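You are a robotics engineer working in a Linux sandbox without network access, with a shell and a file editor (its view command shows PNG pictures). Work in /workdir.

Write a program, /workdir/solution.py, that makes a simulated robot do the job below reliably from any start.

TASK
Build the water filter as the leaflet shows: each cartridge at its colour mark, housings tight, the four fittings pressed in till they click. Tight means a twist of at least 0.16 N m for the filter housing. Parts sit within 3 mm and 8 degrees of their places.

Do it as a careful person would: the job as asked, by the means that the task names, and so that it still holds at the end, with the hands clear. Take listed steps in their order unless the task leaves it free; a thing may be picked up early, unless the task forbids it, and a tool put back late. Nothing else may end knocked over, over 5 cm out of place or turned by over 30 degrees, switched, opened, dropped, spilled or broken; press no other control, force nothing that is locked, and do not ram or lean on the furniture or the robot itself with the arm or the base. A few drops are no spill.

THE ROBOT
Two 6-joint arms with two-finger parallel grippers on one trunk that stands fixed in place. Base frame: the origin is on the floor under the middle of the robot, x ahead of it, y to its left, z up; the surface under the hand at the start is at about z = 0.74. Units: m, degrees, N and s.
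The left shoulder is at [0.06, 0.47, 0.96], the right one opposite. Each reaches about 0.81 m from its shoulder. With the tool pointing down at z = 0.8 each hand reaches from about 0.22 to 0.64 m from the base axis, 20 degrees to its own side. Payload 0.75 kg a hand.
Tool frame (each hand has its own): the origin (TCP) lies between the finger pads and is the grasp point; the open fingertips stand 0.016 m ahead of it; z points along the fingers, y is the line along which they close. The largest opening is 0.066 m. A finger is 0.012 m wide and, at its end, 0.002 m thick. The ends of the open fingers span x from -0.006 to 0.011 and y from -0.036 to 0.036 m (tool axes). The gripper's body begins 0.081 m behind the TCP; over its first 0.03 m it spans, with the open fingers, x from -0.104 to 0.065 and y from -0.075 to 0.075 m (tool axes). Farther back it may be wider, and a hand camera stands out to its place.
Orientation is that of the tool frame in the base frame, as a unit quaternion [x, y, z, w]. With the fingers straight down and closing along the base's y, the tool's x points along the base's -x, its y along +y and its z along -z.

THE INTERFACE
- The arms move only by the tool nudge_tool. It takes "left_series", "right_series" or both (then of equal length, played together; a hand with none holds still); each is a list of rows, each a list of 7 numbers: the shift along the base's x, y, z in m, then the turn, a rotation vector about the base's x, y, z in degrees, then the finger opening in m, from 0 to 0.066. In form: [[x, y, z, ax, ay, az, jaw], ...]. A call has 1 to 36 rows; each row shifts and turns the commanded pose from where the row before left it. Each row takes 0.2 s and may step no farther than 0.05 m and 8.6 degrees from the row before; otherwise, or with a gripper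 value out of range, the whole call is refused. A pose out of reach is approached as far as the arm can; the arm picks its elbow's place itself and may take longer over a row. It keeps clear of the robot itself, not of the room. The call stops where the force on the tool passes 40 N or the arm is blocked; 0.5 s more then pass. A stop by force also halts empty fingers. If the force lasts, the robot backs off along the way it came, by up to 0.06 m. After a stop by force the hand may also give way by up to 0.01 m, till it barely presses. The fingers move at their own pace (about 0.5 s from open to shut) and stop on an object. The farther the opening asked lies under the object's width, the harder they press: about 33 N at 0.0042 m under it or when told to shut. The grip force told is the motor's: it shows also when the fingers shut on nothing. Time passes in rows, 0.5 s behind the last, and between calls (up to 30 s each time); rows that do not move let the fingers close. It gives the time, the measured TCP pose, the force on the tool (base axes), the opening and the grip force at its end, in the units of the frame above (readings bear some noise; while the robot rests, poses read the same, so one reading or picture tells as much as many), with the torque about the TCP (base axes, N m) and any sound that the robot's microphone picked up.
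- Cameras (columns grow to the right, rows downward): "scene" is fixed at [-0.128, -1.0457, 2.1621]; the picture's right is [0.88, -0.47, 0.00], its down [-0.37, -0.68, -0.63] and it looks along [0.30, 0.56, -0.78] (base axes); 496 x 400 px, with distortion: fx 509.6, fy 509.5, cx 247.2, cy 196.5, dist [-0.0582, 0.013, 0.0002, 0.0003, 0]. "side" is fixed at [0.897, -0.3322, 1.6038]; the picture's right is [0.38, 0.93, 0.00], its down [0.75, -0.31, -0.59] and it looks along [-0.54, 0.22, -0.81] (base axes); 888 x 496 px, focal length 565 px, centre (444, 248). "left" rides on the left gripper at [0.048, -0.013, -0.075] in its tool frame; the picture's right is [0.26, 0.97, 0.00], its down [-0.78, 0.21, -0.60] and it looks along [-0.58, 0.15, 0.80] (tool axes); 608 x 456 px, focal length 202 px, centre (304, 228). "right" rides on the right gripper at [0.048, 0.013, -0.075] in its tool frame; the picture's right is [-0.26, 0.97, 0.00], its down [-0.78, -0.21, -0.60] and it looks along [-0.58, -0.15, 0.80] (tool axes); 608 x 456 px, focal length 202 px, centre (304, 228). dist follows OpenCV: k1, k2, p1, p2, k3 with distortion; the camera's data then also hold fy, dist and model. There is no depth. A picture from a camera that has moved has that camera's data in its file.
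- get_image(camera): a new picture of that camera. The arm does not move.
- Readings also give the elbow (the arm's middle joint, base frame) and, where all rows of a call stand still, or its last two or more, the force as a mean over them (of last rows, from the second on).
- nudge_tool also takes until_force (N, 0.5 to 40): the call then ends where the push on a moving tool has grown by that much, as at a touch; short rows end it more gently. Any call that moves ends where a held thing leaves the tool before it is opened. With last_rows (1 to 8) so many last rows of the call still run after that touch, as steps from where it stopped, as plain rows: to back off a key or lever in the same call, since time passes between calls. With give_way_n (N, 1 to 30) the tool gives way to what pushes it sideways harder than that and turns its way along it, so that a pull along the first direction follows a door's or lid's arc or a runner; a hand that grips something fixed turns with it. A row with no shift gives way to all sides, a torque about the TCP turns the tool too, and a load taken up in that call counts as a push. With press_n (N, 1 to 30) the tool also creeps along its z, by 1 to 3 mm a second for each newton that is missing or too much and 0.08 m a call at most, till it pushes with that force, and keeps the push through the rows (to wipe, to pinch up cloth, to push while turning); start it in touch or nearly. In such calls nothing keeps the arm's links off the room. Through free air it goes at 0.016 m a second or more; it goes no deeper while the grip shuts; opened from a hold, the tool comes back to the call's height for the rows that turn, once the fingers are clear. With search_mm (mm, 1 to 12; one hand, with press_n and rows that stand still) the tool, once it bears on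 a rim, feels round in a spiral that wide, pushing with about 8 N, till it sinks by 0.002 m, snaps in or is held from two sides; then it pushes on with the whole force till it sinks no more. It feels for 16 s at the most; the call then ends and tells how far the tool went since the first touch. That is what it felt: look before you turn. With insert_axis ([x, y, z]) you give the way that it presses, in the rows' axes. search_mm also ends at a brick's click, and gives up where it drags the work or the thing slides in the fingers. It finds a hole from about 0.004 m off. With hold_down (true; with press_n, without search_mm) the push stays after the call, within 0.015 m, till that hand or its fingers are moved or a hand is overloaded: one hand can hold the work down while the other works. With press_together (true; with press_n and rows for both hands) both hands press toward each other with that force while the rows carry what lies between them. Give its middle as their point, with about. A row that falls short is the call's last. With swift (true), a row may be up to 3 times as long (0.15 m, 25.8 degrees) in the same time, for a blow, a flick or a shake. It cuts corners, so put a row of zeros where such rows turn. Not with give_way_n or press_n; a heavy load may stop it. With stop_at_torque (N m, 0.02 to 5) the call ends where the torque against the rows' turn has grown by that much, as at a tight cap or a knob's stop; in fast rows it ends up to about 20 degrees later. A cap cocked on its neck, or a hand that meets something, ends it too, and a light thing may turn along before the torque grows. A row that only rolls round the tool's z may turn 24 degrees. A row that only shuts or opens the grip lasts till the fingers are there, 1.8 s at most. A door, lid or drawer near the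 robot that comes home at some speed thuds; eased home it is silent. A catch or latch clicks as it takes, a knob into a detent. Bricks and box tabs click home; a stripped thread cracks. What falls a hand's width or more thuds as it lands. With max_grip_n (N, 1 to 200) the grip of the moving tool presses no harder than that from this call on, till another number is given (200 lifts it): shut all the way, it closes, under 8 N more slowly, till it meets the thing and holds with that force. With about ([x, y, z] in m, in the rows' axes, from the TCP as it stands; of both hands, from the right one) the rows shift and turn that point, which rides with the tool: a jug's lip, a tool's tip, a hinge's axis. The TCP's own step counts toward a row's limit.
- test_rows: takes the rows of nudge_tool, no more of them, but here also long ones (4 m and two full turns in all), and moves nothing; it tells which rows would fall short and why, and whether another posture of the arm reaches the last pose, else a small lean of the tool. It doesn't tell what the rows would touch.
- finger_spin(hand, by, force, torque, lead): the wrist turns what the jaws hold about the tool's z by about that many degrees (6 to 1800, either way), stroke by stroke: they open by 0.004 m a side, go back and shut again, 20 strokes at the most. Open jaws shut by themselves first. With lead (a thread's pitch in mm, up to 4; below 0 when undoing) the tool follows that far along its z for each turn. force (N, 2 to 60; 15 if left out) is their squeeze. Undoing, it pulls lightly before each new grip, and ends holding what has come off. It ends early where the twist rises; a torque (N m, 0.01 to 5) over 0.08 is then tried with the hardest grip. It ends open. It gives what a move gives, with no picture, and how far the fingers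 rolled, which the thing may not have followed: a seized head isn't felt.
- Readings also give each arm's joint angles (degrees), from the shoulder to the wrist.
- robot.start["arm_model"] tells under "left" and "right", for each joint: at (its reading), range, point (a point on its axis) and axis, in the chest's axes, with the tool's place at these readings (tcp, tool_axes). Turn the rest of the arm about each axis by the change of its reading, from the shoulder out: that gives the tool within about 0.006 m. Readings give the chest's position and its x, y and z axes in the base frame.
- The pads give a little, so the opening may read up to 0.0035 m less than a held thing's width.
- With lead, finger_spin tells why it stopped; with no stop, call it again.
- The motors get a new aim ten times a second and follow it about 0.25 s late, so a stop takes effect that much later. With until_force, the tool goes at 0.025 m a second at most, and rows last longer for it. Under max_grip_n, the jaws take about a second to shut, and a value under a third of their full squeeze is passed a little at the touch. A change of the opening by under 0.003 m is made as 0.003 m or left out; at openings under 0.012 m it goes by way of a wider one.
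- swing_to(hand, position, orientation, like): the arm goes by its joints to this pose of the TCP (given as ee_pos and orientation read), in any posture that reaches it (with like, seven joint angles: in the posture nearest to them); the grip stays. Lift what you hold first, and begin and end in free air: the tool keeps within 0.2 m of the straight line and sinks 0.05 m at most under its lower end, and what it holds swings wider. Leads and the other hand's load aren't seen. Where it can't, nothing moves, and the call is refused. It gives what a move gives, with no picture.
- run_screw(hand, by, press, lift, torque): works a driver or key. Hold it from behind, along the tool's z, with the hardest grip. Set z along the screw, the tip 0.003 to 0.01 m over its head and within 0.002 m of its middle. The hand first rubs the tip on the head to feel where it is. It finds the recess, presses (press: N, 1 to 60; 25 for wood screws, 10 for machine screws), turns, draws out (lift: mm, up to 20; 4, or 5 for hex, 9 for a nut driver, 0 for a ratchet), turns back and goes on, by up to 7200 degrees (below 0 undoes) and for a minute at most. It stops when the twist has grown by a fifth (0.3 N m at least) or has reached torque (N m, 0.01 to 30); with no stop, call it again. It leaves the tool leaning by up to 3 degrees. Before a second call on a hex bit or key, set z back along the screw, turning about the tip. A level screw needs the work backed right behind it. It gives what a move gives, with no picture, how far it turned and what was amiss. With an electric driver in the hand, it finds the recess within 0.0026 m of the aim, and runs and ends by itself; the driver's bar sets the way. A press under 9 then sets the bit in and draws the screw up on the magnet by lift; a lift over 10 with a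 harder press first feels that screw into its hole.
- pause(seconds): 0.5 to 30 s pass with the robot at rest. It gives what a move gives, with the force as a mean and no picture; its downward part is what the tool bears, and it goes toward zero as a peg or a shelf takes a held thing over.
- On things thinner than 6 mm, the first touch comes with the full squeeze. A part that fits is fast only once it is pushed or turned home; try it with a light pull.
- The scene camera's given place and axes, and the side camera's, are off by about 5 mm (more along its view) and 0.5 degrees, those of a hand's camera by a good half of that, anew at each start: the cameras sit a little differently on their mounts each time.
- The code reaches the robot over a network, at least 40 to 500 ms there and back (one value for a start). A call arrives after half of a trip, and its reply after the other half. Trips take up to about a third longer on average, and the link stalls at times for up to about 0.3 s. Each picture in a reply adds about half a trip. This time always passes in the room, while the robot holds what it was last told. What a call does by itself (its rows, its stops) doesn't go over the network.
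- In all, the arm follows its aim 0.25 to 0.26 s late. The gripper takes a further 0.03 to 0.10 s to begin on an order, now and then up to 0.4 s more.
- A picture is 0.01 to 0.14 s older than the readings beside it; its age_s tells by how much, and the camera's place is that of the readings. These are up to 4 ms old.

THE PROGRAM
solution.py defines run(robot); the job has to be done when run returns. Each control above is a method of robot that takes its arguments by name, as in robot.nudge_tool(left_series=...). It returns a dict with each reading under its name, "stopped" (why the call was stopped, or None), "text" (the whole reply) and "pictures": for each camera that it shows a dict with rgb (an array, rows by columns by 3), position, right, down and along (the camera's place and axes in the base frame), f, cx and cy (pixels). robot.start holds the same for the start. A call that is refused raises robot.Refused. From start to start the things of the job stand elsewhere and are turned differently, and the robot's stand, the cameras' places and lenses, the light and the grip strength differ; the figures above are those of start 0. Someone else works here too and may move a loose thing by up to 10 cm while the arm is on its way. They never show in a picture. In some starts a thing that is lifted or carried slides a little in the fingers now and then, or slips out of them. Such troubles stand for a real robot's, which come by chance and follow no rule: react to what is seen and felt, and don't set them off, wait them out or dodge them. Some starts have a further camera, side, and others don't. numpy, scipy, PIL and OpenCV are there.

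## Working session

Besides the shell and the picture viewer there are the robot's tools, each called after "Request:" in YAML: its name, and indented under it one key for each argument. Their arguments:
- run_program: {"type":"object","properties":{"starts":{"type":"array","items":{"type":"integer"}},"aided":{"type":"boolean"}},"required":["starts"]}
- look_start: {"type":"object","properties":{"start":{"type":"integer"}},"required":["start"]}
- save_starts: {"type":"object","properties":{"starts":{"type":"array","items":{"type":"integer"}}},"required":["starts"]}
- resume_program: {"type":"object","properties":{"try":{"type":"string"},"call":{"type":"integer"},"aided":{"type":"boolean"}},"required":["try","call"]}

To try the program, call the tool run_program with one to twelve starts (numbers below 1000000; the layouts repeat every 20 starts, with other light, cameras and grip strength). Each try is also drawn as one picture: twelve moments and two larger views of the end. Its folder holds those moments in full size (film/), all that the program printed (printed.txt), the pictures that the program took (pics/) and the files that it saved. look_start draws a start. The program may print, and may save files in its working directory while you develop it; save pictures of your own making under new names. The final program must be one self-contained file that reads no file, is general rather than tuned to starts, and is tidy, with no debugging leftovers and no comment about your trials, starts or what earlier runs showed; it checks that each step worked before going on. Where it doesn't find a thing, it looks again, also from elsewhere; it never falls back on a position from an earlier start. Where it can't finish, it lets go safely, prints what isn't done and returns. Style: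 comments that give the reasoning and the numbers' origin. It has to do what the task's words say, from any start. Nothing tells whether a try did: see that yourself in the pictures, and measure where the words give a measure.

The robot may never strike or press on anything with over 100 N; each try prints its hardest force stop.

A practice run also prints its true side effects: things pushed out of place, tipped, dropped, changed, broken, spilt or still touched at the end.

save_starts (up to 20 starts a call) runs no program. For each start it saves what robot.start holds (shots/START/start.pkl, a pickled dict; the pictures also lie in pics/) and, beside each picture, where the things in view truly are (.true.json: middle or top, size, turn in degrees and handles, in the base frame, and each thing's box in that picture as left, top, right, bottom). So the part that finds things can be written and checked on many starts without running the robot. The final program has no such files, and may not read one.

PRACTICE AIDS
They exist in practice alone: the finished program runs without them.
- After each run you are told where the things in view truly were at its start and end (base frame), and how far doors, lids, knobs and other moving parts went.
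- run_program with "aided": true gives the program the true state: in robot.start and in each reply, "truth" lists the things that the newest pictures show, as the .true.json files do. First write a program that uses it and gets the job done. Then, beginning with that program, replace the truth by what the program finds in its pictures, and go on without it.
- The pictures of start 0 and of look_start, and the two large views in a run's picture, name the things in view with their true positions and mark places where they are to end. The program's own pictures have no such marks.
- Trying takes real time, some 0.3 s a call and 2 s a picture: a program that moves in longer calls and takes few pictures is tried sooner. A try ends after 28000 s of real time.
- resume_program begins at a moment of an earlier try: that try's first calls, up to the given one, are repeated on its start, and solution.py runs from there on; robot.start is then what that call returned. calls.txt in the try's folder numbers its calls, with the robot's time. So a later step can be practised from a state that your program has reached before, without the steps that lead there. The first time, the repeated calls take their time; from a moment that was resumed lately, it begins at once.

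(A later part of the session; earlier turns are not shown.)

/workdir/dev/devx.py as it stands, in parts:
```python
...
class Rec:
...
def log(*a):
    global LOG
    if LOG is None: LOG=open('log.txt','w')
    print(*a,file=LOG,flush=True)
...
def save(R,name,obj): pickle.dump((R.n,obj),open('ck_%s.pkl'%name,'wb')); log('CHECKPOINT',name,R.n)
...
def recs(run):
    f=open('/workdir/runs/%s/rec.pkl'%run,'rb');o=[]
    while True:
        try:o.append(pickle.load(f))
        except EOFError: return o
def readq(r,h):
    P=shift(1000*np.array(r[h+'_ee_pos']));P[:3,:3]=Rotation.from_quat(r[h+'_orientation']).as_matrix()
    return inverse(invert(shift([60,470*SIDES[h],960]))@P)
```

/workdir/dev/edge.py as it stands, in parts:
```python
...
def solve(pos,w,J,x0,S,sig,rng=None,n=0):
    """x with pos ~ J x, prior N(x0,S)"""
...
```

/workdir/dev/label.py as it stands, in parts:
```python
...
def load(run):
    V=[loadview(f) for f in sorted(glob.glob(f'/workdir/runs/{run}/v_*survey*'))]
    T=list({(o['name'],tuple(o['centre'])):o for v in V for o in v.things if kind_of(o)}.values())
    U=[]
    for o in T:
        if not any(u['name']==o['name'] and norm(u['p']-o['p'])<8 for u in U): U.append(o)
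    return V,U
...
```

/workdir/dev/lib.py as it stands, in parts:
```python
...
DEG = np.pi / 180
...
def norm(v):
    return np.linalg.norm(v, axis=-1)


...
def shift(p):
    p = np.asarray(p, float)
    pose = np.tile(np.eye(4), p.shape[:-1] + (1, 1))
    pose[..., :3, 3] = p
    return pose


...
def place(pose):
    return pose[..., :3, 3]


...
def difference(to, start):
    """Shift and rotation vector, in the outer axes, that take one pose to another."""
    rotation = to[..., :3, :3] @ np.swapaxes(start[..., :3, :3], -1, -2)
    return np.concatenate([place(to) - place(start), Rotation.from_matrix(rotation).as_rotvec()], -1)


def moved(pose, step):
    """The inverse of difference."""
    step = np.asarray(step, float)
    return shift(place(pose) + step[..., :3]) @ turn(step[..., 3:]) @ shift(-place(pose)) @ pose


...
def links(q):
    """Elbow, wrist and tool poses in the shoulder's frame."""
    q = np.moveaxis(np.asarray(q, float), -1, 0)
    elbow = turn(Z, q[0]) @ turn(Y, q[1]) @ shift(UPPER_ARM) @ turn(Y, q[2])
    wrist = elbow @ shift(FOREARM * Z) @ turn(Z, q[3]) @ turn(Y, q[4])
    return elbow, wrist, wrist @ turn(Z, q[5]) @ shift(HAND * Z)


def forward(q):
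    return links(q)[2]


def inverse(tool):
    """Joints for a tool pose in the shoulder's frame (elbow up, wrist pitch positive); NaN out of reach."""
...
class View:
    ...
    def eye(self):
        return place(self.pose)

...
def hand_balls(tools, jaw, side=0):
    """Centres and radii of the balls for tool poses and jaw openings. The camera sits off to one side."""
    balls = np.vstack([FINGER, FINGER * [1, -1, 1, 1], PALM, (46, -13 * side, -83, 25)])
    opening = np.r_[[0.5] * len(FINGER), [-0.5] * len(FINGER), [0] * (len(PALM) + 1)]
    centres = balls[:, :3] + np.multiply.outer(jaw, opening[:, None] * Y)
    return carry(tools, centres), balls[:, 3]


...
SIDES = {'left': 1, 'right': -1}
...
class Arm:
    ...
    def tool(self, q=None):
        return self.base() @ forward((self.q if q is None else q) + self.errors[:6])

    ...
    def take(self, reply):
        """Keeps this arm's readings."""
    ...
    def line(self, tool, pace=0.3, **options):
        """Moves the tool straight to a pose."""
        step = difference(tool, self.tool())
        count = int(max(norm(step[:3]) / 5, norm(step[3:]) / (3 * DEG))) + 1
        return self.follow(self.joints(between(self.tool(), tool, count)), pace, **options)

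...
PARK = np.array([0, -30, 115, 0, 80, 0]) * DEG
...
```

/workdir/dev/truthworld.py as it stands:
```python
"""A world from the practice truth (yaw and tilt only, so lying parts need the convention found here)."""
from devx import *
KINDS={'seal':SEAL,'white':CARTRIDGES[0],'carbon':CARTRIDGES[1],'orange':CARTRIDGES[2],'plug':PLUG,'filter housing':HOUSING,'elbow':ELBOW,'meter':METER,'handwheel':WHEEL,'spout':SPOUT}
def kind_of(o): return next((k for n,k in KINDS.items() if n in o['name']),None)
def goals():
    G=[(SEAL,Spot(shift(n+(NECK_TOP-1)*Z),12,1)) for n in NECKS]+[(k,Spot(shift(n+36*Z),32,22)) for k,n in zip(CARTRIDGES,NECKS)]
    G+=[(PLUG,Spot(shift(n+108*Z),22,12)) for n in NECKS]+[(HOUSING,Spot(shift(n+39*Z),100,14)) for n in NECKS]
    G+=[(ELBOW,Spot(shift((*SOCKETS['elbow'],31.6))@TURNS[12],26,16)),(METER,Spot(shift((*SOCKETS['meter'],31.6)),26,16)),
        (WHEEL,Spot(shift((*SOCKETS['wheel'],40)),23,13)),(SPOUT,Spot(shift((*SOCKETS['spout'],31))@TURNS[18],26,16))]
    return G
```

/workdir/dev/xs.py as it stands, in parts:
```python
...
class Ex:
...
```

```bash
cd /workdir && cat $(sh dev/last)/log.txt
```

```text
A 1    32   -44   -48   -33   -38    61  tcp [ 4.4 -0.3  6.8]
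A 1    18   -58   -33   -20    -7    25  tcp [ 2.1 -0.3  7.1]
A 2    20   -70    -9    -5   -16    41  tcp [2.1 0.6 6.7]
A 5    29   -69   -81   -40    -5    32  tcp [ 4.4 -1.1 10.6]
A 5    42   -69   -57   -33    34    44  tcp [3.  1.5 8.9]
A 4    40   -76   -15   -50   -36    60  tcp [3.1 0.6 7.9]
A 5    49   -64   -50   -14     2    50  tcp [3.9 2.1 8.2]
A10    39   -74   -53   -34     2    42  tcp [3.5 0.5 9.4]
A20    31   -63   -53   -27    30    15  tcp [2.6 1.  8.2]
B 0    51   -66   -51   -43    18    80  tcp [3.4 1.7 8.6]
B 1    60   -62   -68   -55    35    79  tcp [3.8 2.2 9.2]
B 2    45   -65   -46   -36    13    67  tcp [3.3 1.8 8.4]
B 3    40   -94   -13   -42     2    41  tcp [2.  1.3 9. ]
B 4    41   -51   -70   -40    54    62  tcp [2.8 1.6 8.2]
B 5    36   -78   -49   -31    29    39  tcp [2.6 1.4 9.6]
B 6    39   -73   -21   -31    -9    47  tcp [2.5 1.2 7.4]
B 7    38  -110    54   -52   -50    65  tcp [1.  1.3 7.4]
B 8    56   -61   -68   -43    34    86  tcp [3.7 2.2 8.8]
B 9    36   -72   -58   -41    25    54  tcp [3.  1.  9.5]
C 0    50   -92   -44   -44    37    69  tcp [ 2.4  2.  10.3]
C 1    43   -78   -84   -50    35    57  tcp [ 3.9  0.5 11.3]
C 2    32   -56   -60   -44    27    74  tcp [2.4 0.1 8.3]
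C 3    55   -50   -63   -47     1    80  tcp [4.3 1.3 8. ]
C 4    48   -72   -37   -48     9    77  tcp [3.1 1.7 8.6]
C 5    35   -66   -58   -38    -7    59  tcp [ 3.9 -0.1  9.2]
D 0    31   -87   -13   -47     1    50  tcp [1.7 0.6 8.8]
D 1    53   -75   -74   -53    38    80  tcp [ 3.6  1.7 10.6]
D 2    58   -92   -15   -60    12    91  tcp [2.3 2.2 8.9]
D 3    60   -75    -7   -65   -15    89  tcp [2.7 2.  7.3]
D 4    51  -127    29   -54   -41    92  tcp [ 2.3  2.  10.1]
D 5    33  -123    23   -29    -8    54  tcp [ 1.4  1.9 10. ]
```

```bash
cd /workdir && cat > solution.py <<'E'
import sys; sys.path.insert(0,'/workdir/dev')
from xs import *
def run(robot):
    x=Ex(robot,'014_start7','cart'); a=x.A['left']
    a.line(shift(40*Z)@a.tool()); q0=a.aim.copy(); P0=forward(q0)
    def show(tag):
        j=np.array(a.reply['left_joint angles'])[[0,1,3,4,5,6]]; j=np.sign(a.q)*abs(j)
        log(tag,' '.join('%5d'%round(100*v) for v in (a.aim/DEG-(j+a.q/DEG)/2)),' tcp',difference(forward(a.aim),forward(a.q))[:3].round(1),a.reply['time'])
    def rows(R,**kw):
        for r in R: a.aim=inverse(moved(forward(a.aim),np.r_[r[:3],np.array(r[3:])*DEG]))
        a.take(x.R.nudge_tool(left_series=[[*(np.array(r[:3])/1000).tolist(),*map(float,r[3:]),a.jaw/1000] for r in R],**kw))
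    O=[[0]*6]
    for k in range(7): rows([[-15,8,30,0,0,0]]+O*2); rows([[5,-8/3,-10,0,0,0]]*3+O*4); show('E')
    for k in range(7): rows([[-15,8,30,0,3,3]]+O*2); rows([[0,0,0,0,-3,-3]]+[[5,-8/3,-10,0,0,0]]*3+O*4); show('F')
    for k in range(7): rows([[-15,8,30,0,0,0]]+O*2); rows([[15/20,-8/20,-30/20,0,0,0]]*20+O*4); show('G')
    for k in range(5):
        rows([[-15,8,30,0,0,0]]+O*2); P=a.shoulder@P0
        a.take(x.R.swing_to(hand='left',position=(place(P)/1000).tolist(),orientation=Rotation.from_matrix(P[:3,:3]).as_quat().tolist())); a.aim=q0; show('S')
    log([l for l in a.reply['text'].split('\n') if not l.startswith(('left_','right_','chest','time'))])
E
```

```text
(no output)
```

Request:
resume_program:
  try: "014_start7"
  call: 53
  aided: true

```text
start 7: the program ran to its end; ended at 226 s after 53 calls; force stops 0; side effects: filter cartridge0 is still touched; picture: runs/019_start7/film.png
truly, at the start (base frame, m): housing seal middle [0.321, 0.198, 0.765], turned -90.0 degrees; white sediment cartridge middle [0.408, 0.399, 0.793], turned -90.0 degrees; blue end plug middle [0.583, 0.327, 0.752], turned 172.0 degrees; housing seal middle [0.321, 0.11, 0.765], turned -90.0 degrees; black carbon cartridge middle [0.304, 0.468, 0.793], turned 36.0 degrees; blue end plug middle [0.348, 0.391, 0.763], turned -52.0 degrees; housing seal middle [0.321, 0.022, 0.765], turned -90.0 degrees; orange scale cartridge middle [0.408, 0.325, 0.793], turned -90.0 degrees; blue end plug middle [0.645, 0.385, 0.752], turned -83.0 degrees; filter housing middle [0.511, 0.335, 0.8], turned -90.0 degrees; filter housing middle [0.511, 0.435, 0.8], turned -90.0 degrees; filter housing middle [0.472, -0.124, 0.779], turned 38.0 degrees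; chrome spout middle [0.511, -0.23, 0.822], turned -90.0 degrees; black handwheel middle [0.348, -0.269, 0.761], turned 15.0 degrees; inlet elbow middle [0.546, -0.193, 0.759], turned 1.0 degrees; flow meter middle [0.374, -0.215, 0.769], turned 96.0 degrees
truly, at the end (base frame, m): housing seal middle [0.321, 0.198, 0.765], turned -90.0 degrees; white sediment cartridge middle [0.513, 0.227, 0.895], turned -75.0 degrees; blue end plug middle [0.583, 0.327, 0.752], turned 172.0 degrees; housing seal middle [0.321, 0.11, 0.765], turned -90.0 degrees; black carbon cartridge middle [0.304, 0.468, 0.793], turned 36.0 degrees; blue end plug middle [0.348, 0.391, 0.763], turned -52.0 degrees; housing seal middle [0.321, 0.022, 0.765], turned -90.0 degrees; orange scale cartridge middle [0.408, 0.325, 0.793], turned -90.0 degrees; blue end plug middle [0.645, 0.385, 0.752], turned -83.0 degrees; filter housing middle [0.511, 0.335, 0.8], turned -90.0 degrees; filter housing middle [0.511, 0.435, 0.8], turned -90.0 degrees; filter housing middle [0.472, -0.124, 0.779], turned 38.0 degrees; chrome spout middle [0.511, -0.23, 0.822], turned -90.0 degrees; black handwheel middle [0.348, -0.269, 0.761], turned 15.0 degrees; inlet elbow middle [0.546, -0.193, 0.759], turned 1.0 degrees; flow meter middle [0.374, -0.215, 0.769], turned 96.0 degrees
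```

```bash
cd /workdir && cat $(sh dev/last)/log.txt
```

```text
E    10   -56  -131   -44    16    29  tcp [ 4.8 -3.4 11.9] 122.2
E    10   -34  -170   -44    29    29  tcp [ 5.8 -4.  12.3] 125.6
E    10   -60  -119   -44    -1    29  tcp [ 4.8 -3.4 11.6] 129.0
E    11   -50  -147   -44    16    30  tcp [ 5.4 -3.5 11.9] 132.4
E    11   -60  -143   -44    27    30  tcp [ 5.2 -3.4 12.9] 135.8
E    11   -71   -88   -44   -16    36  tcp [ 4.3 -2.9 11. ] 139.1
E    13   -76  -103   -44     4    38  tcp [ 4.3 -2.6 12.4] 142.5
F     4  -101   -57   -15   -41    42  tcp [ 4.1 -2.1 12. ] 146.1
F    10  -105   -36   -43   -45    73  tcp [ 3.2 -2.4 11.6] 149.7
F    10   -59  -139   -32    18    61  tcp [ 5.2 -3.1 12.6] 153.2
F    10   -98   -62   -24   -35    72  tcp [ 4.4 -2.3 12.4] 156.8
F     1   -94   -67   -20   -28    55  tcp [ 4.  -2.7 12.1] 160.4
F     1   -96   -72    -3   -35    37  tcp [ 4.4 -2.3 12.5] 163.9
F   -10   -88   -83   -32   -19    51  tcp [ 3.5 -4.2 12.2] 167.5
G    -9   -95   -56   -32   -34    37  tcp [ 3.  -3.6 11.7] 174.3
G    -1  -122   -16   -32   -52    40  tcp [ 2.3 -2.7 11.8] 181.1
G     1  -132    -2   -32   -51    40  tcp [ 2.1 -2.3 12.3] 187.9
G     2  -173    74   -31   -96    36  tcp [ 0.8 -1.3 11.9] 194.7
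G     0  -203   129   -32  -111    30  tcp [-0.8 -0.8 12. ] 201.4
G    -1  -212   132   -36  -115    28  tcp [-0.8 -1.  12.5] 208.2
G     1  -236   186   -43  -137    11  tcp [-2.2 -0.3 11.9] 215.0
S    -1   -53    -9   -22   -24    11  tcp [ 1.  -1.7  5.4] 217.2
S    -2   -54  -101   -23   -13    10  tcp [ 4.2 -3.6 10. ] 219.5
S     1   -34  -127   -24    -1    14  tcp [ 4.9 -3.4  9.8] 221.8
S    -2   -45  -112   -12   -10     9  tcp [ 4.6 -3.4  9.8] 224.0
S    -2   -44  -115   -12    -7     8  tcp [ 4.7 -3.5 10. ] 226.3
[]
```

```bash
cd /workdir
cat > solution.py <<'E'
import sys; sys.path.insert(0,'/workdir/dev')
from devx import *
def run(robot):
    R=Rec(robot); rng=np.random.default_rng(int(abs(robot.start['left_ee_pos'][0])*1e4)); P={}; out=[]
    for h,s in SIDES.items():
        P[h]=forward(PARK); T=shift([60,470*s,960])@P[h]
        R.swing_to(hand=h,position=(place(T)/1000).round(4).tolist(),orientation=Rotation.from_matrix(T[:3,:3]).as_quat().round(4).tolist())
    def rows(h,Q):
        o=[]
        for q in Q:
            d=difference(forward(q),P[h]); r=np.r_[(d[:3]/1000).round(4),(d[3:]/DEG).round(2)]; P[h]=moved(P[h],np.r_[r[:3]*1000,r[3:]*DEG]); o.append([*r.tolist(),.066])
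        return o
    for k in range(45):
        kw={}; rec=[]
        for h,s in SIDES.items():
            while True:
                q=rng.uniform([-50,-30,26,-70,15,-120],[40,60,150,70,115,120])*DEG*[s,1,1,1,1,1]; T=shift([60,470*s,960])@forward(q)
                way=rng.choice([-1,1],6); q0=inverse(P[h]); path=np.vstack([np.linspace(q0,q-way*3*DEG,25)[1:],np.linspace(q-way*3*DEG,q,6)[1:],[q]*4])
                F=forward(np.vstack([q0,path])); d=difference(F[1:],F[:-1]); G=shift([60,470*s,960])@F
                if 960<T[2,3]<1050 and T[2,2]<-.4 and 280<T[0,3]<540 and (s*G[:,1,3]).min()>130 and G[:,2,3].min()>955 and G[:,0,3].max()<570 and norm(d[:,:3]).max()<45 and norm(d[:,3:]).max()<8*DEG: break
            kw[h+'_series']=rows(h,path); rec.append((h,way))
        r=R.nudge_tool(**kw)
        if r['stopped'] or any('reach' in k for k in r): log('stop',r['text'][:300]); break
        for h,way in rec:
            q=readq(r,h); j=np.array(r[h+'_joint angles'])[[0,1,3,4,5,6]]*DEG; q=(q+np.sign(q)*abs(j))/2
            out.append(np.r_[SIDES[h],way,inverse(P[h]),q])
    np.save('lag',out)
E
```

```text
(no output)
```

Request:
run_program:
  starts: [0,7,3]
  aided: true

```text
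start 0: the program ran to its end; ended at 266 s after 37 calls; force stops 1, the hardest at 52 N; side effects: none; picture: runs/020_start0/film.png
truly, at the start (base frame, m): housing seal middle [0.321, -0.002, 0.765], turned -90.0 degrees; white sediment cartridge middle [0.425, 0.189, 0.793], turned 14.0 degrees; blue end plug middle [0.3, 0.262, 0.763], turned -130.0 degrees; housing seal middle [0.321, -0.09, 0.765], turned -90.0 degrees; black carbon cartridge middle [0.409, 0.321, 0.793], turned 151.0 degrees; blue end plug middle [0.364, 0.055, 0.763], turned -105.0 degrees; housing seal middle [0.321, -0.178, 0.765], turned -90.0 degrees; orange scale cartridge middle [0.431, 0.128, 0.793], turned -18.0 degrees; blue end plug middle [0.387, 0.249, 0.763], turned 130.0 degrees; filter housing middle [0.504, 0.13, 0.779], turned -89.0 degrees; filter housing middle [0.539, 0.252, 0.779], turned -1.0 degrees; filter housing middle [0.469, -0.311, 0.779], turned 57.0 degrees; chrome spout middle [0.511, -0.43, 0.822], turned -90.0 degrees; black handwheel middle [0.386, -0.117, 0.761], turned -110.0 degrees; inlet elbow middle [0.326, -0.454, 0.759], turned 94.0 degrees; flow meter middle [0.367, -0.317, 0.769], turned 68.0 degrees
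truly, at the end (base frame, m): housing seal middle [0.321, -0.002, 0.765], turned -90.0 degrees; white sediment cartridge middle [0.425, 0.189, 0.793], turned 14.0 degrees; blue end plug middle [0.3, 0.262, 0.763], turned -130.0 degrees; housing seal middle [0.321, -0.09, 0.765], turned -90.0 degrees; black carbon cartridge middle [0.409, 0.321, 0.793], turned 151.0 degrees; blue end plug middle [0.364, 0.055, 0.763], turned -105.0 degrees; housing seal middle [0.321, -0.178, 0.765], turned -90.0 degrees; orange scale cartridge middle [0.431, 0.128, 0.793], turned -18.0 degrees; blue end plug middle [0.387, 0.249, 0.763], turned 130.0 degrees; filter housing middle [0.504, 0.13, 0.779], turned -89.0 degrees; filter housing middle [0.539, 0.252, 0.779], turned -1.0 degrees; filter housing middle [0.469, -0.311, 0.779], turned 57.0 degrees; chrome spout middle [0.511, -0.43, 0.822], turned -90.0 degrees; black handwheel middle [0.386, -0.117, 0.761], turned -110.0 degrees; inlet elbow middle [0.326, -0.454, 0.759], turned 94.0 degrees; flow meter middle [0.367, -0.317, 0.769], turned 68.0 degrees

start 7: the program ran to its end; ended at 237 s after 34 calls; force stops 1, the hardest at 40 N; side effects: none; picture: runs/020_start7/film.png
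truly, at the start (base frame, m): housing seal middle [0.321, 0.198, 0.765], turned -90.0 degrees; white sediment cartridge middle [0.408, 0.399, 0.793], turned -90.0 degrees; blue end plug middle [0.583, 0.327, 0.752], turned 172.0 degrees; housing seal middle [0.321, 0.11, 0.765], turned -90.0 degrees; black carbon cartridge middle [0.304, 0.468, 0.793], turned 36.0 degrees; blue end plug middle [0.348, 0.391, 0.763], turned -52.0 degrees; housing seal middle [0.321, 0.022, 0.765], turned -90.0 degrees; orange scale cartridge middle [0.408, 0.325, 0.793], turned -90.0 degrees; blue end plug middle [0.645, 0.385, 0.752], turned -83.0 degrees; filter housing middle [0.511, 0.335, 0.8], turned -90.0 degrees; filter housing middle [0.511, 0.435, 0.8], turned -90.0 degrees; filter housing middle [0.472, -0.124, 0.779], turned 38.0 degrees; chrome spout middle [0.511, -0.23, 0.822], turned -90.0 degrees; black handwheel middle [0.348, -0.269, 0.761], turned 15.0 degrees; inlet elbow middle [0.546, -0.193, 0.759], turned 1.0 degrees; flow meter middle [0.374, -0.215, 0.769], turned 96.0 degrees
truly, at the end (base frame, m): housing seal middle [0.321, 0.198, 0.765], turned -90.0 degrees; white sediment cartridge middle [0.408, 0.399, 0.793], turned -90.0 degrees; blue end plug middle [0.583, 0.327, 0.752], turned 172.0 degrees; housing seal middle [0.321, 0.11, 0.765], turned -90.0 degrees; black carbon cartridge middle [0.304, 0.468, 0.793], turned 36.0 degrees; blue end plug middle [0.348, 0.391, 0.763], turned -52.0 degrees; housing seal middle [0.321, 0.022, 0.765], turned -90.0 degrees; orange scale cartridge middle [0.408, 0.325, 0.793], turned -90.0 degrees; blue end plug middle [0.645, 0.385, 0.752], turned -83.0 degrees; filter housing middle [0.511, 0.335, 0.8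], turned -90.0 degrees; filter housing middle [0.511, 0.435, 0.8], turned -90.0 degrees; filter housing middle [0.472, -0.124, 0.779], turned 38.0 degrees; chrome spout middle [0.511, -0.23, 0.822], turned -90.0 degrees; black handwheel middle [0.348, -0.269, 0.761], turned 15.0 degrees; inlet elbow middle [0.546, -0.193, 0.759], turned 1.0 degrees; flow meter middle [0.374, -0.215, 0.769], turned 96.0 degrees

start 3: the program ran to its end; ended at 31 s after 6 calls; force stops 1, the hardest at 58 N; side effects: none; picture: runs/020_start3/film.png
truly, at the start (base frame, m): housing seal middle [0.421, -0.002, 0.765], turned -90.0 degrees; white sediment cartridge middle [0.507, 0.183, 0.793], turned -52.0 degrees; blue end plug middle [0.445, 0.161, 0.763], turned 156.0 degrees; housing seal middle [0.421, -0.09, 0.765], turned -90.0 degrees; black carbon cartridge middle [0.528, 0.276, 0.793], turned 28.0 degrees; blue end plug middle [0.496, 0.043, 0.763], turned -154.0 degrees; housing seal middle [0.421, -0.178, 0.765], turned -90.0 degrees; orange scale cartridge middle [0.389, 0.122, 0.793], turned 115.0 degrees; blue end plug middle [0.399, 0.216, 0.763], turned 118.0 degrees; filter housing middle [0.611, 0.135, 0.8], turned -90.0 degrees; filter housing middle [0.612, 0.231, 0.779], turned 36.0 degrees; filter housing middle [0.722, -0.318, 0.768], turned 28.0 degrees; chrome spout middle [0.611, -0.43, 0.822], turned -90.0 degrees; black handwheel middle [0.559, -0.392, 0.761], turned -35.0 degrees; inlet elbow middle [0.504, -0.073, 0.759], turned -157.0 degrees; flow meter middle [0.482, -0.14, 0.769], turned -9.0 degrees
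truly, at the end (base frame, m): housing seal middle [0.421, -0.002, 0.765], turned -90.0 degrees; white sediment cartridge middle [0.507, 0.183, 0.793], turned -52.0 degrees; blue end plug middle [0.445, 0.161, 0.763], turned 156.0 degrees; housing seal middle [0.421, -0.09, 0.765], turned -90.0 degrees; black carbon cartridge middle [0.528, 0.276, 0.793], turned 28.0 degrees; blue end plug middle [0.496, 0.043, 0.763], turned -154.0 degrees; housing seal middle [0.421, -0.178, 0.765], turned -90.0 degrees; orange scale cartridge middle [0.389, 0.122, 0.793], turned 115.0 degrees; blue end plug middle [0.399, 0.216, 0.763], turned 118.0 degrees; filter housing middle [0.611, 0.135, 0.8], turned -90.0 degrees; filter housing middle [0.612, 0.231, 0.779], turned 36.0 degrees; filter housing middle [0.722, -0.318, 0.768], turned 28.0 degrees; chrome spout middle [0.611, -0.43, 0.822], turned -90.0 degrees; black handwheel middle [0.559, -0.392, 0.761], turned -35.0 degrees; inlet elbow middle [0.504, -0.073, 0.759], turned -157.0 degrees; flow meter middle [0.482, -0.14, 0.769], turned -9.0 degrees
```

```bash
cd /workdir && for s in 0 7 3; do python3 - $s <<'E'
import sys;sys.path.insert(0,'dev')
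from devx import *
n,kw,r,k=recs('020_start'+sys.argv[1])[-1]; print(r['stopped'][:200]); 
for h in SIDES: print(h,readq(r,h)/DEG,np.array(kw[h+'_series'])[1,:6]*[1000,1000,1000,1,1,1])
E
done
cat > dev/lagfit2.py <<'E'
import sys;sys.path.insert(0,'/workdir/dev')
from devx import *
def feats(q):
    def z(q):
        e,w,t=links(q); return np.stack([e[...,2,3],w[...,2,3],t[...,2,3],t[...,2,0]*100],-1)
    return np.stack([(z(q+1e-5*d)-z(q))/1e-5 for d in np.eye(6)],1)/1000   # n,joint,feature
for s in (0,7):
  D=np.load('/workdir/runs/020_start%d/lag.npy'%s)
  for side in (1,-1):
    d=D[D[:,0]==side]; way=d[:,1:7]; aim=d[:,7:13]; q=d[:,13:19]; F=feats(q); lag=(aim-q)/DEG
    # cartesian residual after a simple model
    res=np.zeros_like(lag); o=''
    for j in range(6):
        g=[0*F[:,j,0],F[:,j,1],F[:,j,1],F[:,j,2],F[:,j,2],F[:,j,3]][j]
        A=np.c_[np.ones(len(q)),g,way[:,j],way[:,j]*abs(g)]; c=np.linalg.lstsq(A,lag[:,j],rcond=None)[0]; res[:,j]=lag[:,j]-A@c
        o+=' | %s %.2f'%(c,res[:,j].std())
    print(s,side,len(q),o.replace('  ',' ')); print('   cart',(difference(forward(q+res*DEG),forward(q))/[1,1,1,DEG,DEG,DEG]).std(0))
E
python3 dev/lagfit2.py
```

```text
stopped in row 22 (left hand): the force on the tool passed its limit at 52 N (the readings are from after the stop); the commanded pose is now the measured one
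left [ 19.75  -1.97 108.3   25.03  42.46  70.85] [14.2  10.8  -3.2  -0.66 -0.06 -3.44]
right [-16.21  10.46  98.89  37.6   83.48  -7.17] [-1.5  -7.3  -1.8   0.36  1.19 -5.61]
stopped in row 30 (left hand): the force on the tool passed its limit at 40 N (the readings are from after the stop); the commanded pose is now the measured one
left [33.6  17.89 89.85 53.19 52.74 19.25] [-1.3   5.3  -0.4   2.45  2.38 -5.28]
right [32.76  6.58 94.83 -8.4  48.47 11.11] [13.8  17.5   0.8   0.89 -0.65  5.2 ]
stopped in row 22 (left hand): the force on the tool passed its limit at 58 N (the readings are from after the stop); the commanded pose is now the measured one
left [ 18.67   0.77 117.97  32.14  36.92 -50.37] [ 8.5  14.1  -3.4  -0.44  2.85  5.39]
right [-31.75  27.14  70.73 -14.76  76.09 -35.19] [  5.6  -13.3    0.3    0.93   0.68  -2.7 ]
0 1 34  | [0.04 0.  0.34 0. ] 0.26 | [0.11 2.48 0.05 1.31] 0.12 | [-0.69 -0.25 1.43 -3.37] 0.16 | [-0.08 2.41 0.16 0.11] 0.25 | [0.04 0.73 0.04 0.83] 0.18 | [ 0.01 -1.3  0.17 2.34] 0.27
   cart [0.64 1.67 0.85 0.15 0.18 0.25]
0 -1 34  | [-0.03 0.  0.22 0. ] 0.14 | [0.13 2.62 0.14 1.16] 0.15 | [-0.31 0.87 0.17 0.9 ] 0.21 | [0.03 2.6 0.21 0.5 ] 0.26 | [-0.  0.85 0.11 -0.01] 0.15 | [-0.12 -0.02 0.42 -5.77] 0.30
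   cart [0.68 0.65 0.86 0.17 0.16 0.15]
7 1 31  | [0.06 0.  0.38 0. ] 0.25 | [0.27 3.12 0.01 1.46] 0.14 | [-2.27 -6.1  1.06 -2.41] 0.21 | [-0.02 2.33 0.1  0.68] 0.19 | [-0.01 0.36 -0.01 2.35] 0.19 | [-0.08 -1.32 0.24 1.38] 0.20
   cart [1.73 1.86 1.16 0.2  0.18 0.27]
7 -1 31  | [-0.04 0.  0.25 0. ] 0.10 | [0.15 2.67 0.05 1.44] 0.13 | [ 0.21 2.64 -0.06 1.73] 0.20 | [0.08 2.47 0.07 0.57] 0.16 | [ 0.  1.66 0.09 -0.41] 0.16 | [-0.01 -0.31 0.35 -1.43] 0.23
   cart [0.61 0.51 0.79 0.12 0.16 0.15]
```

```bash
cd /workdir && for s in 0 7 3; do python3 - $s <<'E'
import sys;sys.path.insert(0,'dev')
from devx import *
n,kw,r,k=recs('020_start'+sys.argv[1])[-1]; print(r['left_ee_pos'],r['left_contact_force'],r['left_elbow']); T=shift([60,470,960])@forward(readq(r,'left')); c,rad=hand_balls(T,66,1); print((c[:,1]+rad).max(), c[(c[:,1]+rad).argmax()])
E
done; python3 - <<'E'
import cv2,numpy as np
a=[cv2.imread('/workdir/shots/%d/pics/000_scene.png'%s) for s in (0,3,7,12,16,19)]
print([x.shape for x in a if x is not None])
cv2.imwrite('/tmp/p.png',np.vstack([np.hstack(a[:3]),np.hstack(a[3:])]))
E
```

```text
[0.4588, 0.6738, 1.0188] [-0.5, -0.8, 1.1] [0.107, 0.487, 1.2621]
698.3487136267388 [ 487.36  697.35 1027.92]
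[0.4233, 0.8642, 1.0082] [-0.7, -0.3, -1.4] [0.1839, 0.552, 1.2269]
899.1156161999128 [ 422.08  898.12 1025.56]
[0.4354, 0.6642, 0.949] [-12.0, -25.7, 2.7] [0.1199, 0.4901, 1.259]
697.5517255990678 [ 446.15  663.55 1082.97]
[(400, 496, 3), (400, 496, 3), (400, 496, 3), (400, 496, 3), (400, 496, 3), (400, 496, 3)]
```

View /tmp/p.png

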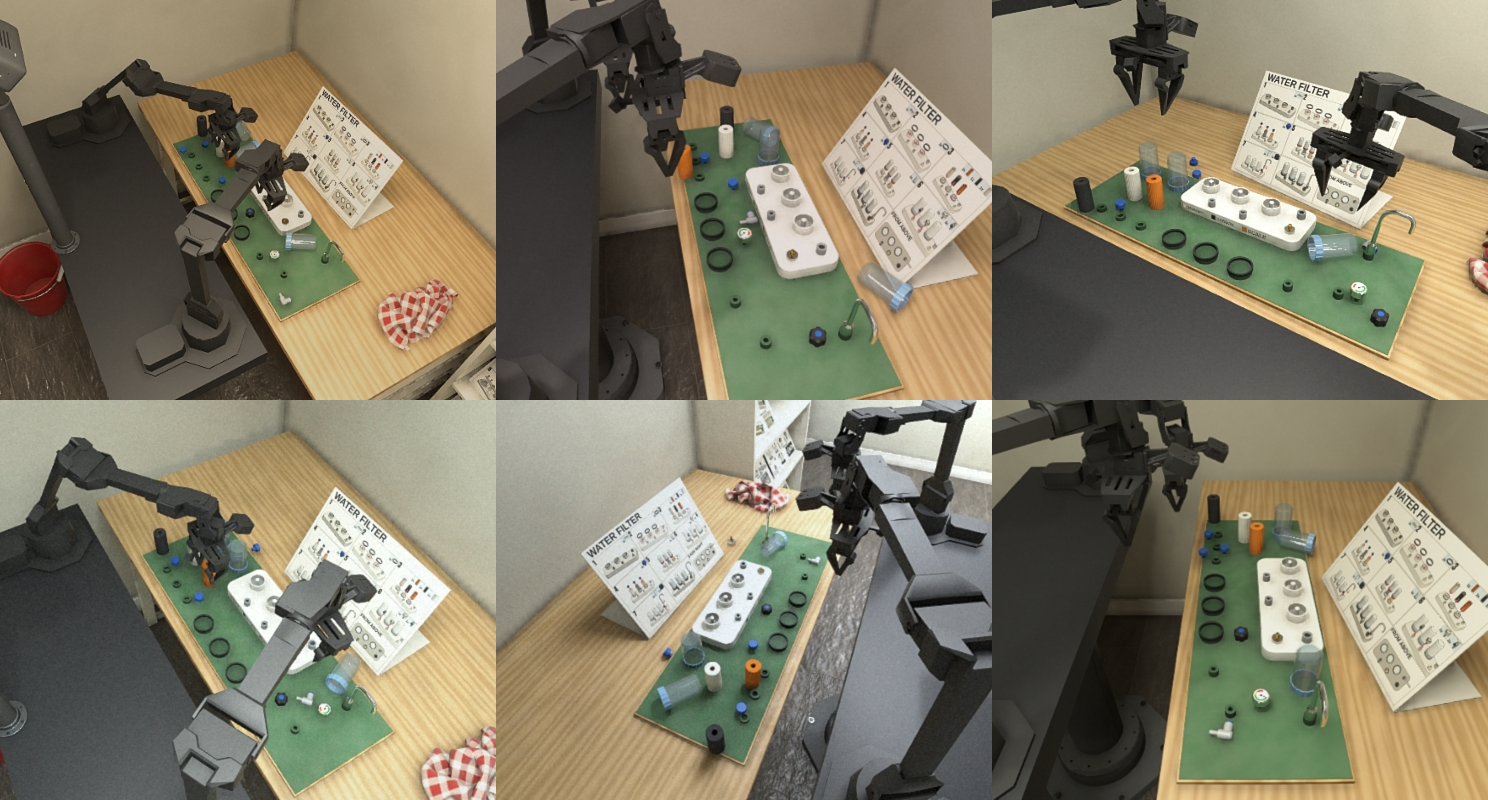

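```bash
cd /workdir && cat > dev/lagfit2.py <<'E'
import sys;sys.path.insert(0,'/workdir/dev')
from devx import *
def lever(q):
    def z(q):
        e,w,t=links(q); return np.stack([w[...,2,3],w[...,2,3]+0*t[...,2,3],w[...,2,3],t[...,2,3],t[...,2,3],100*t[...,2,0]],-1)
    return np.stack([((z(q+1e-5*d)-z(q))/1e-5)[...,j] for j,d in enumerate(np.eye(6))],-1)/1000
def fit(d,show):
    way=d[:,1:7]; aim=d[:,7:13]; q=d[:,13:19]; g=lever(q); lag=(aim-q)/DEG
    H=np.eye(18)*1e-3; b=np.zeros(18); As=[];Ws=[]
    for i in range(len(q)):
        J=(difference(forward(q[i]+1e-6*np.eye(6)),forward(q[i]))/1e-6).T; Ji=np.linalg.inv(J)
        Rm=(Ji@np.diag(np.r_[[.6]*3,[.14*DEG]*3]**2)@Ji.T)/DEG**2+.04**2*np.eye(6); Wt=np.linalg.inv(Rm)
        A=np.c_[np.diag(g[i]),np.diag(way[i]),np.diag(way[i]*abs(g[i]))]; H+=A.T@Wt@A; b+=A.T@Wt@lag[i]; As.append(A);Ws.append(Wt)
    H[12:,12:]+=np.eye(6)/1.0**2
    c=np.linalg.solve(H,b); res=lag-np.array(As)@c; chi=np.einsum('ni,nij,nj->n',res,np.array(Ws),res)
    if show: print(len(d),'droop',c[:6],'play',c[6:12],c[12:],'chi %.1f'%chi.mean(),'cart',(difference(forward(q+res*DEG),forward(q))/[1,1,1,DEG,DEG,DEG]).std(0))
    return chi
ALL=[]
for s,wall in ((0,700),(7,900)):
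  D=np.load('/workdir/runs/020_start%d/lag.npy'%s)
  for side in (1,-1):
    d=D[D[:,0]==side]; d=d[(place(forward(d[:,13:19]))[:,1]+470*side<wall-130)]; fit(d,1); ALL.append(d)
fit(np.vstack(ALL),1)
E
python3 dev/lagfit2.py
```

```text
31 droop [ 0.    2.26  2.03  2.5   1.65 -1.64] play [0.3  0.08 0.44 0.1  0.09 0.21] [ 0.    1.28  0.08  0.46  0.13 -0.07] chi 4.8 cart [0.51 0.52 0.7  0.12 0.14 0.13]
34 droop [ 0.    2.25  2.05  2.49  1.81 -1.09] play [0.22 0.21 0.35 0.1  0.08 0.33] [-0.    0.95  0.38  0.65  0.51 -1.32] chi 5.1 cart [0.63 0.56 0.75 0.16 0.11 0.13]
27 droop [ 0.    2.28  2.01  2.77  1.29 -1.41] play [0.33 0.12 0.42 0.1  0.08 0.23] [ 0.    1.06 -0.18  0.17  0.39 -0.52] chi 5.4 cart [0.4  0.52 0.64 0.17 0.14 0.14]
31 droop [-0.    2.28  1.99  2.04  2.27 -0.96] play [ 0.25 -0.    0.36  0.11  0.07  0.33] [-0.    1.46  0.41  0.38  0.1  -0.45] chi 4.9 cart [0.62 0.49 0.61 0.12 0.14 0.14]
123 droop [ 0.    2.26  2.    2.35  1.78 -1.07] play [0.27 0.1  0.4  0.09 0.08 0.31] [ 0.    1.2   0.15  0.63  0.23 -1.46] chi 5.8 cart [0.59 0.62 0.75 0.16 0.14 0.15]
```

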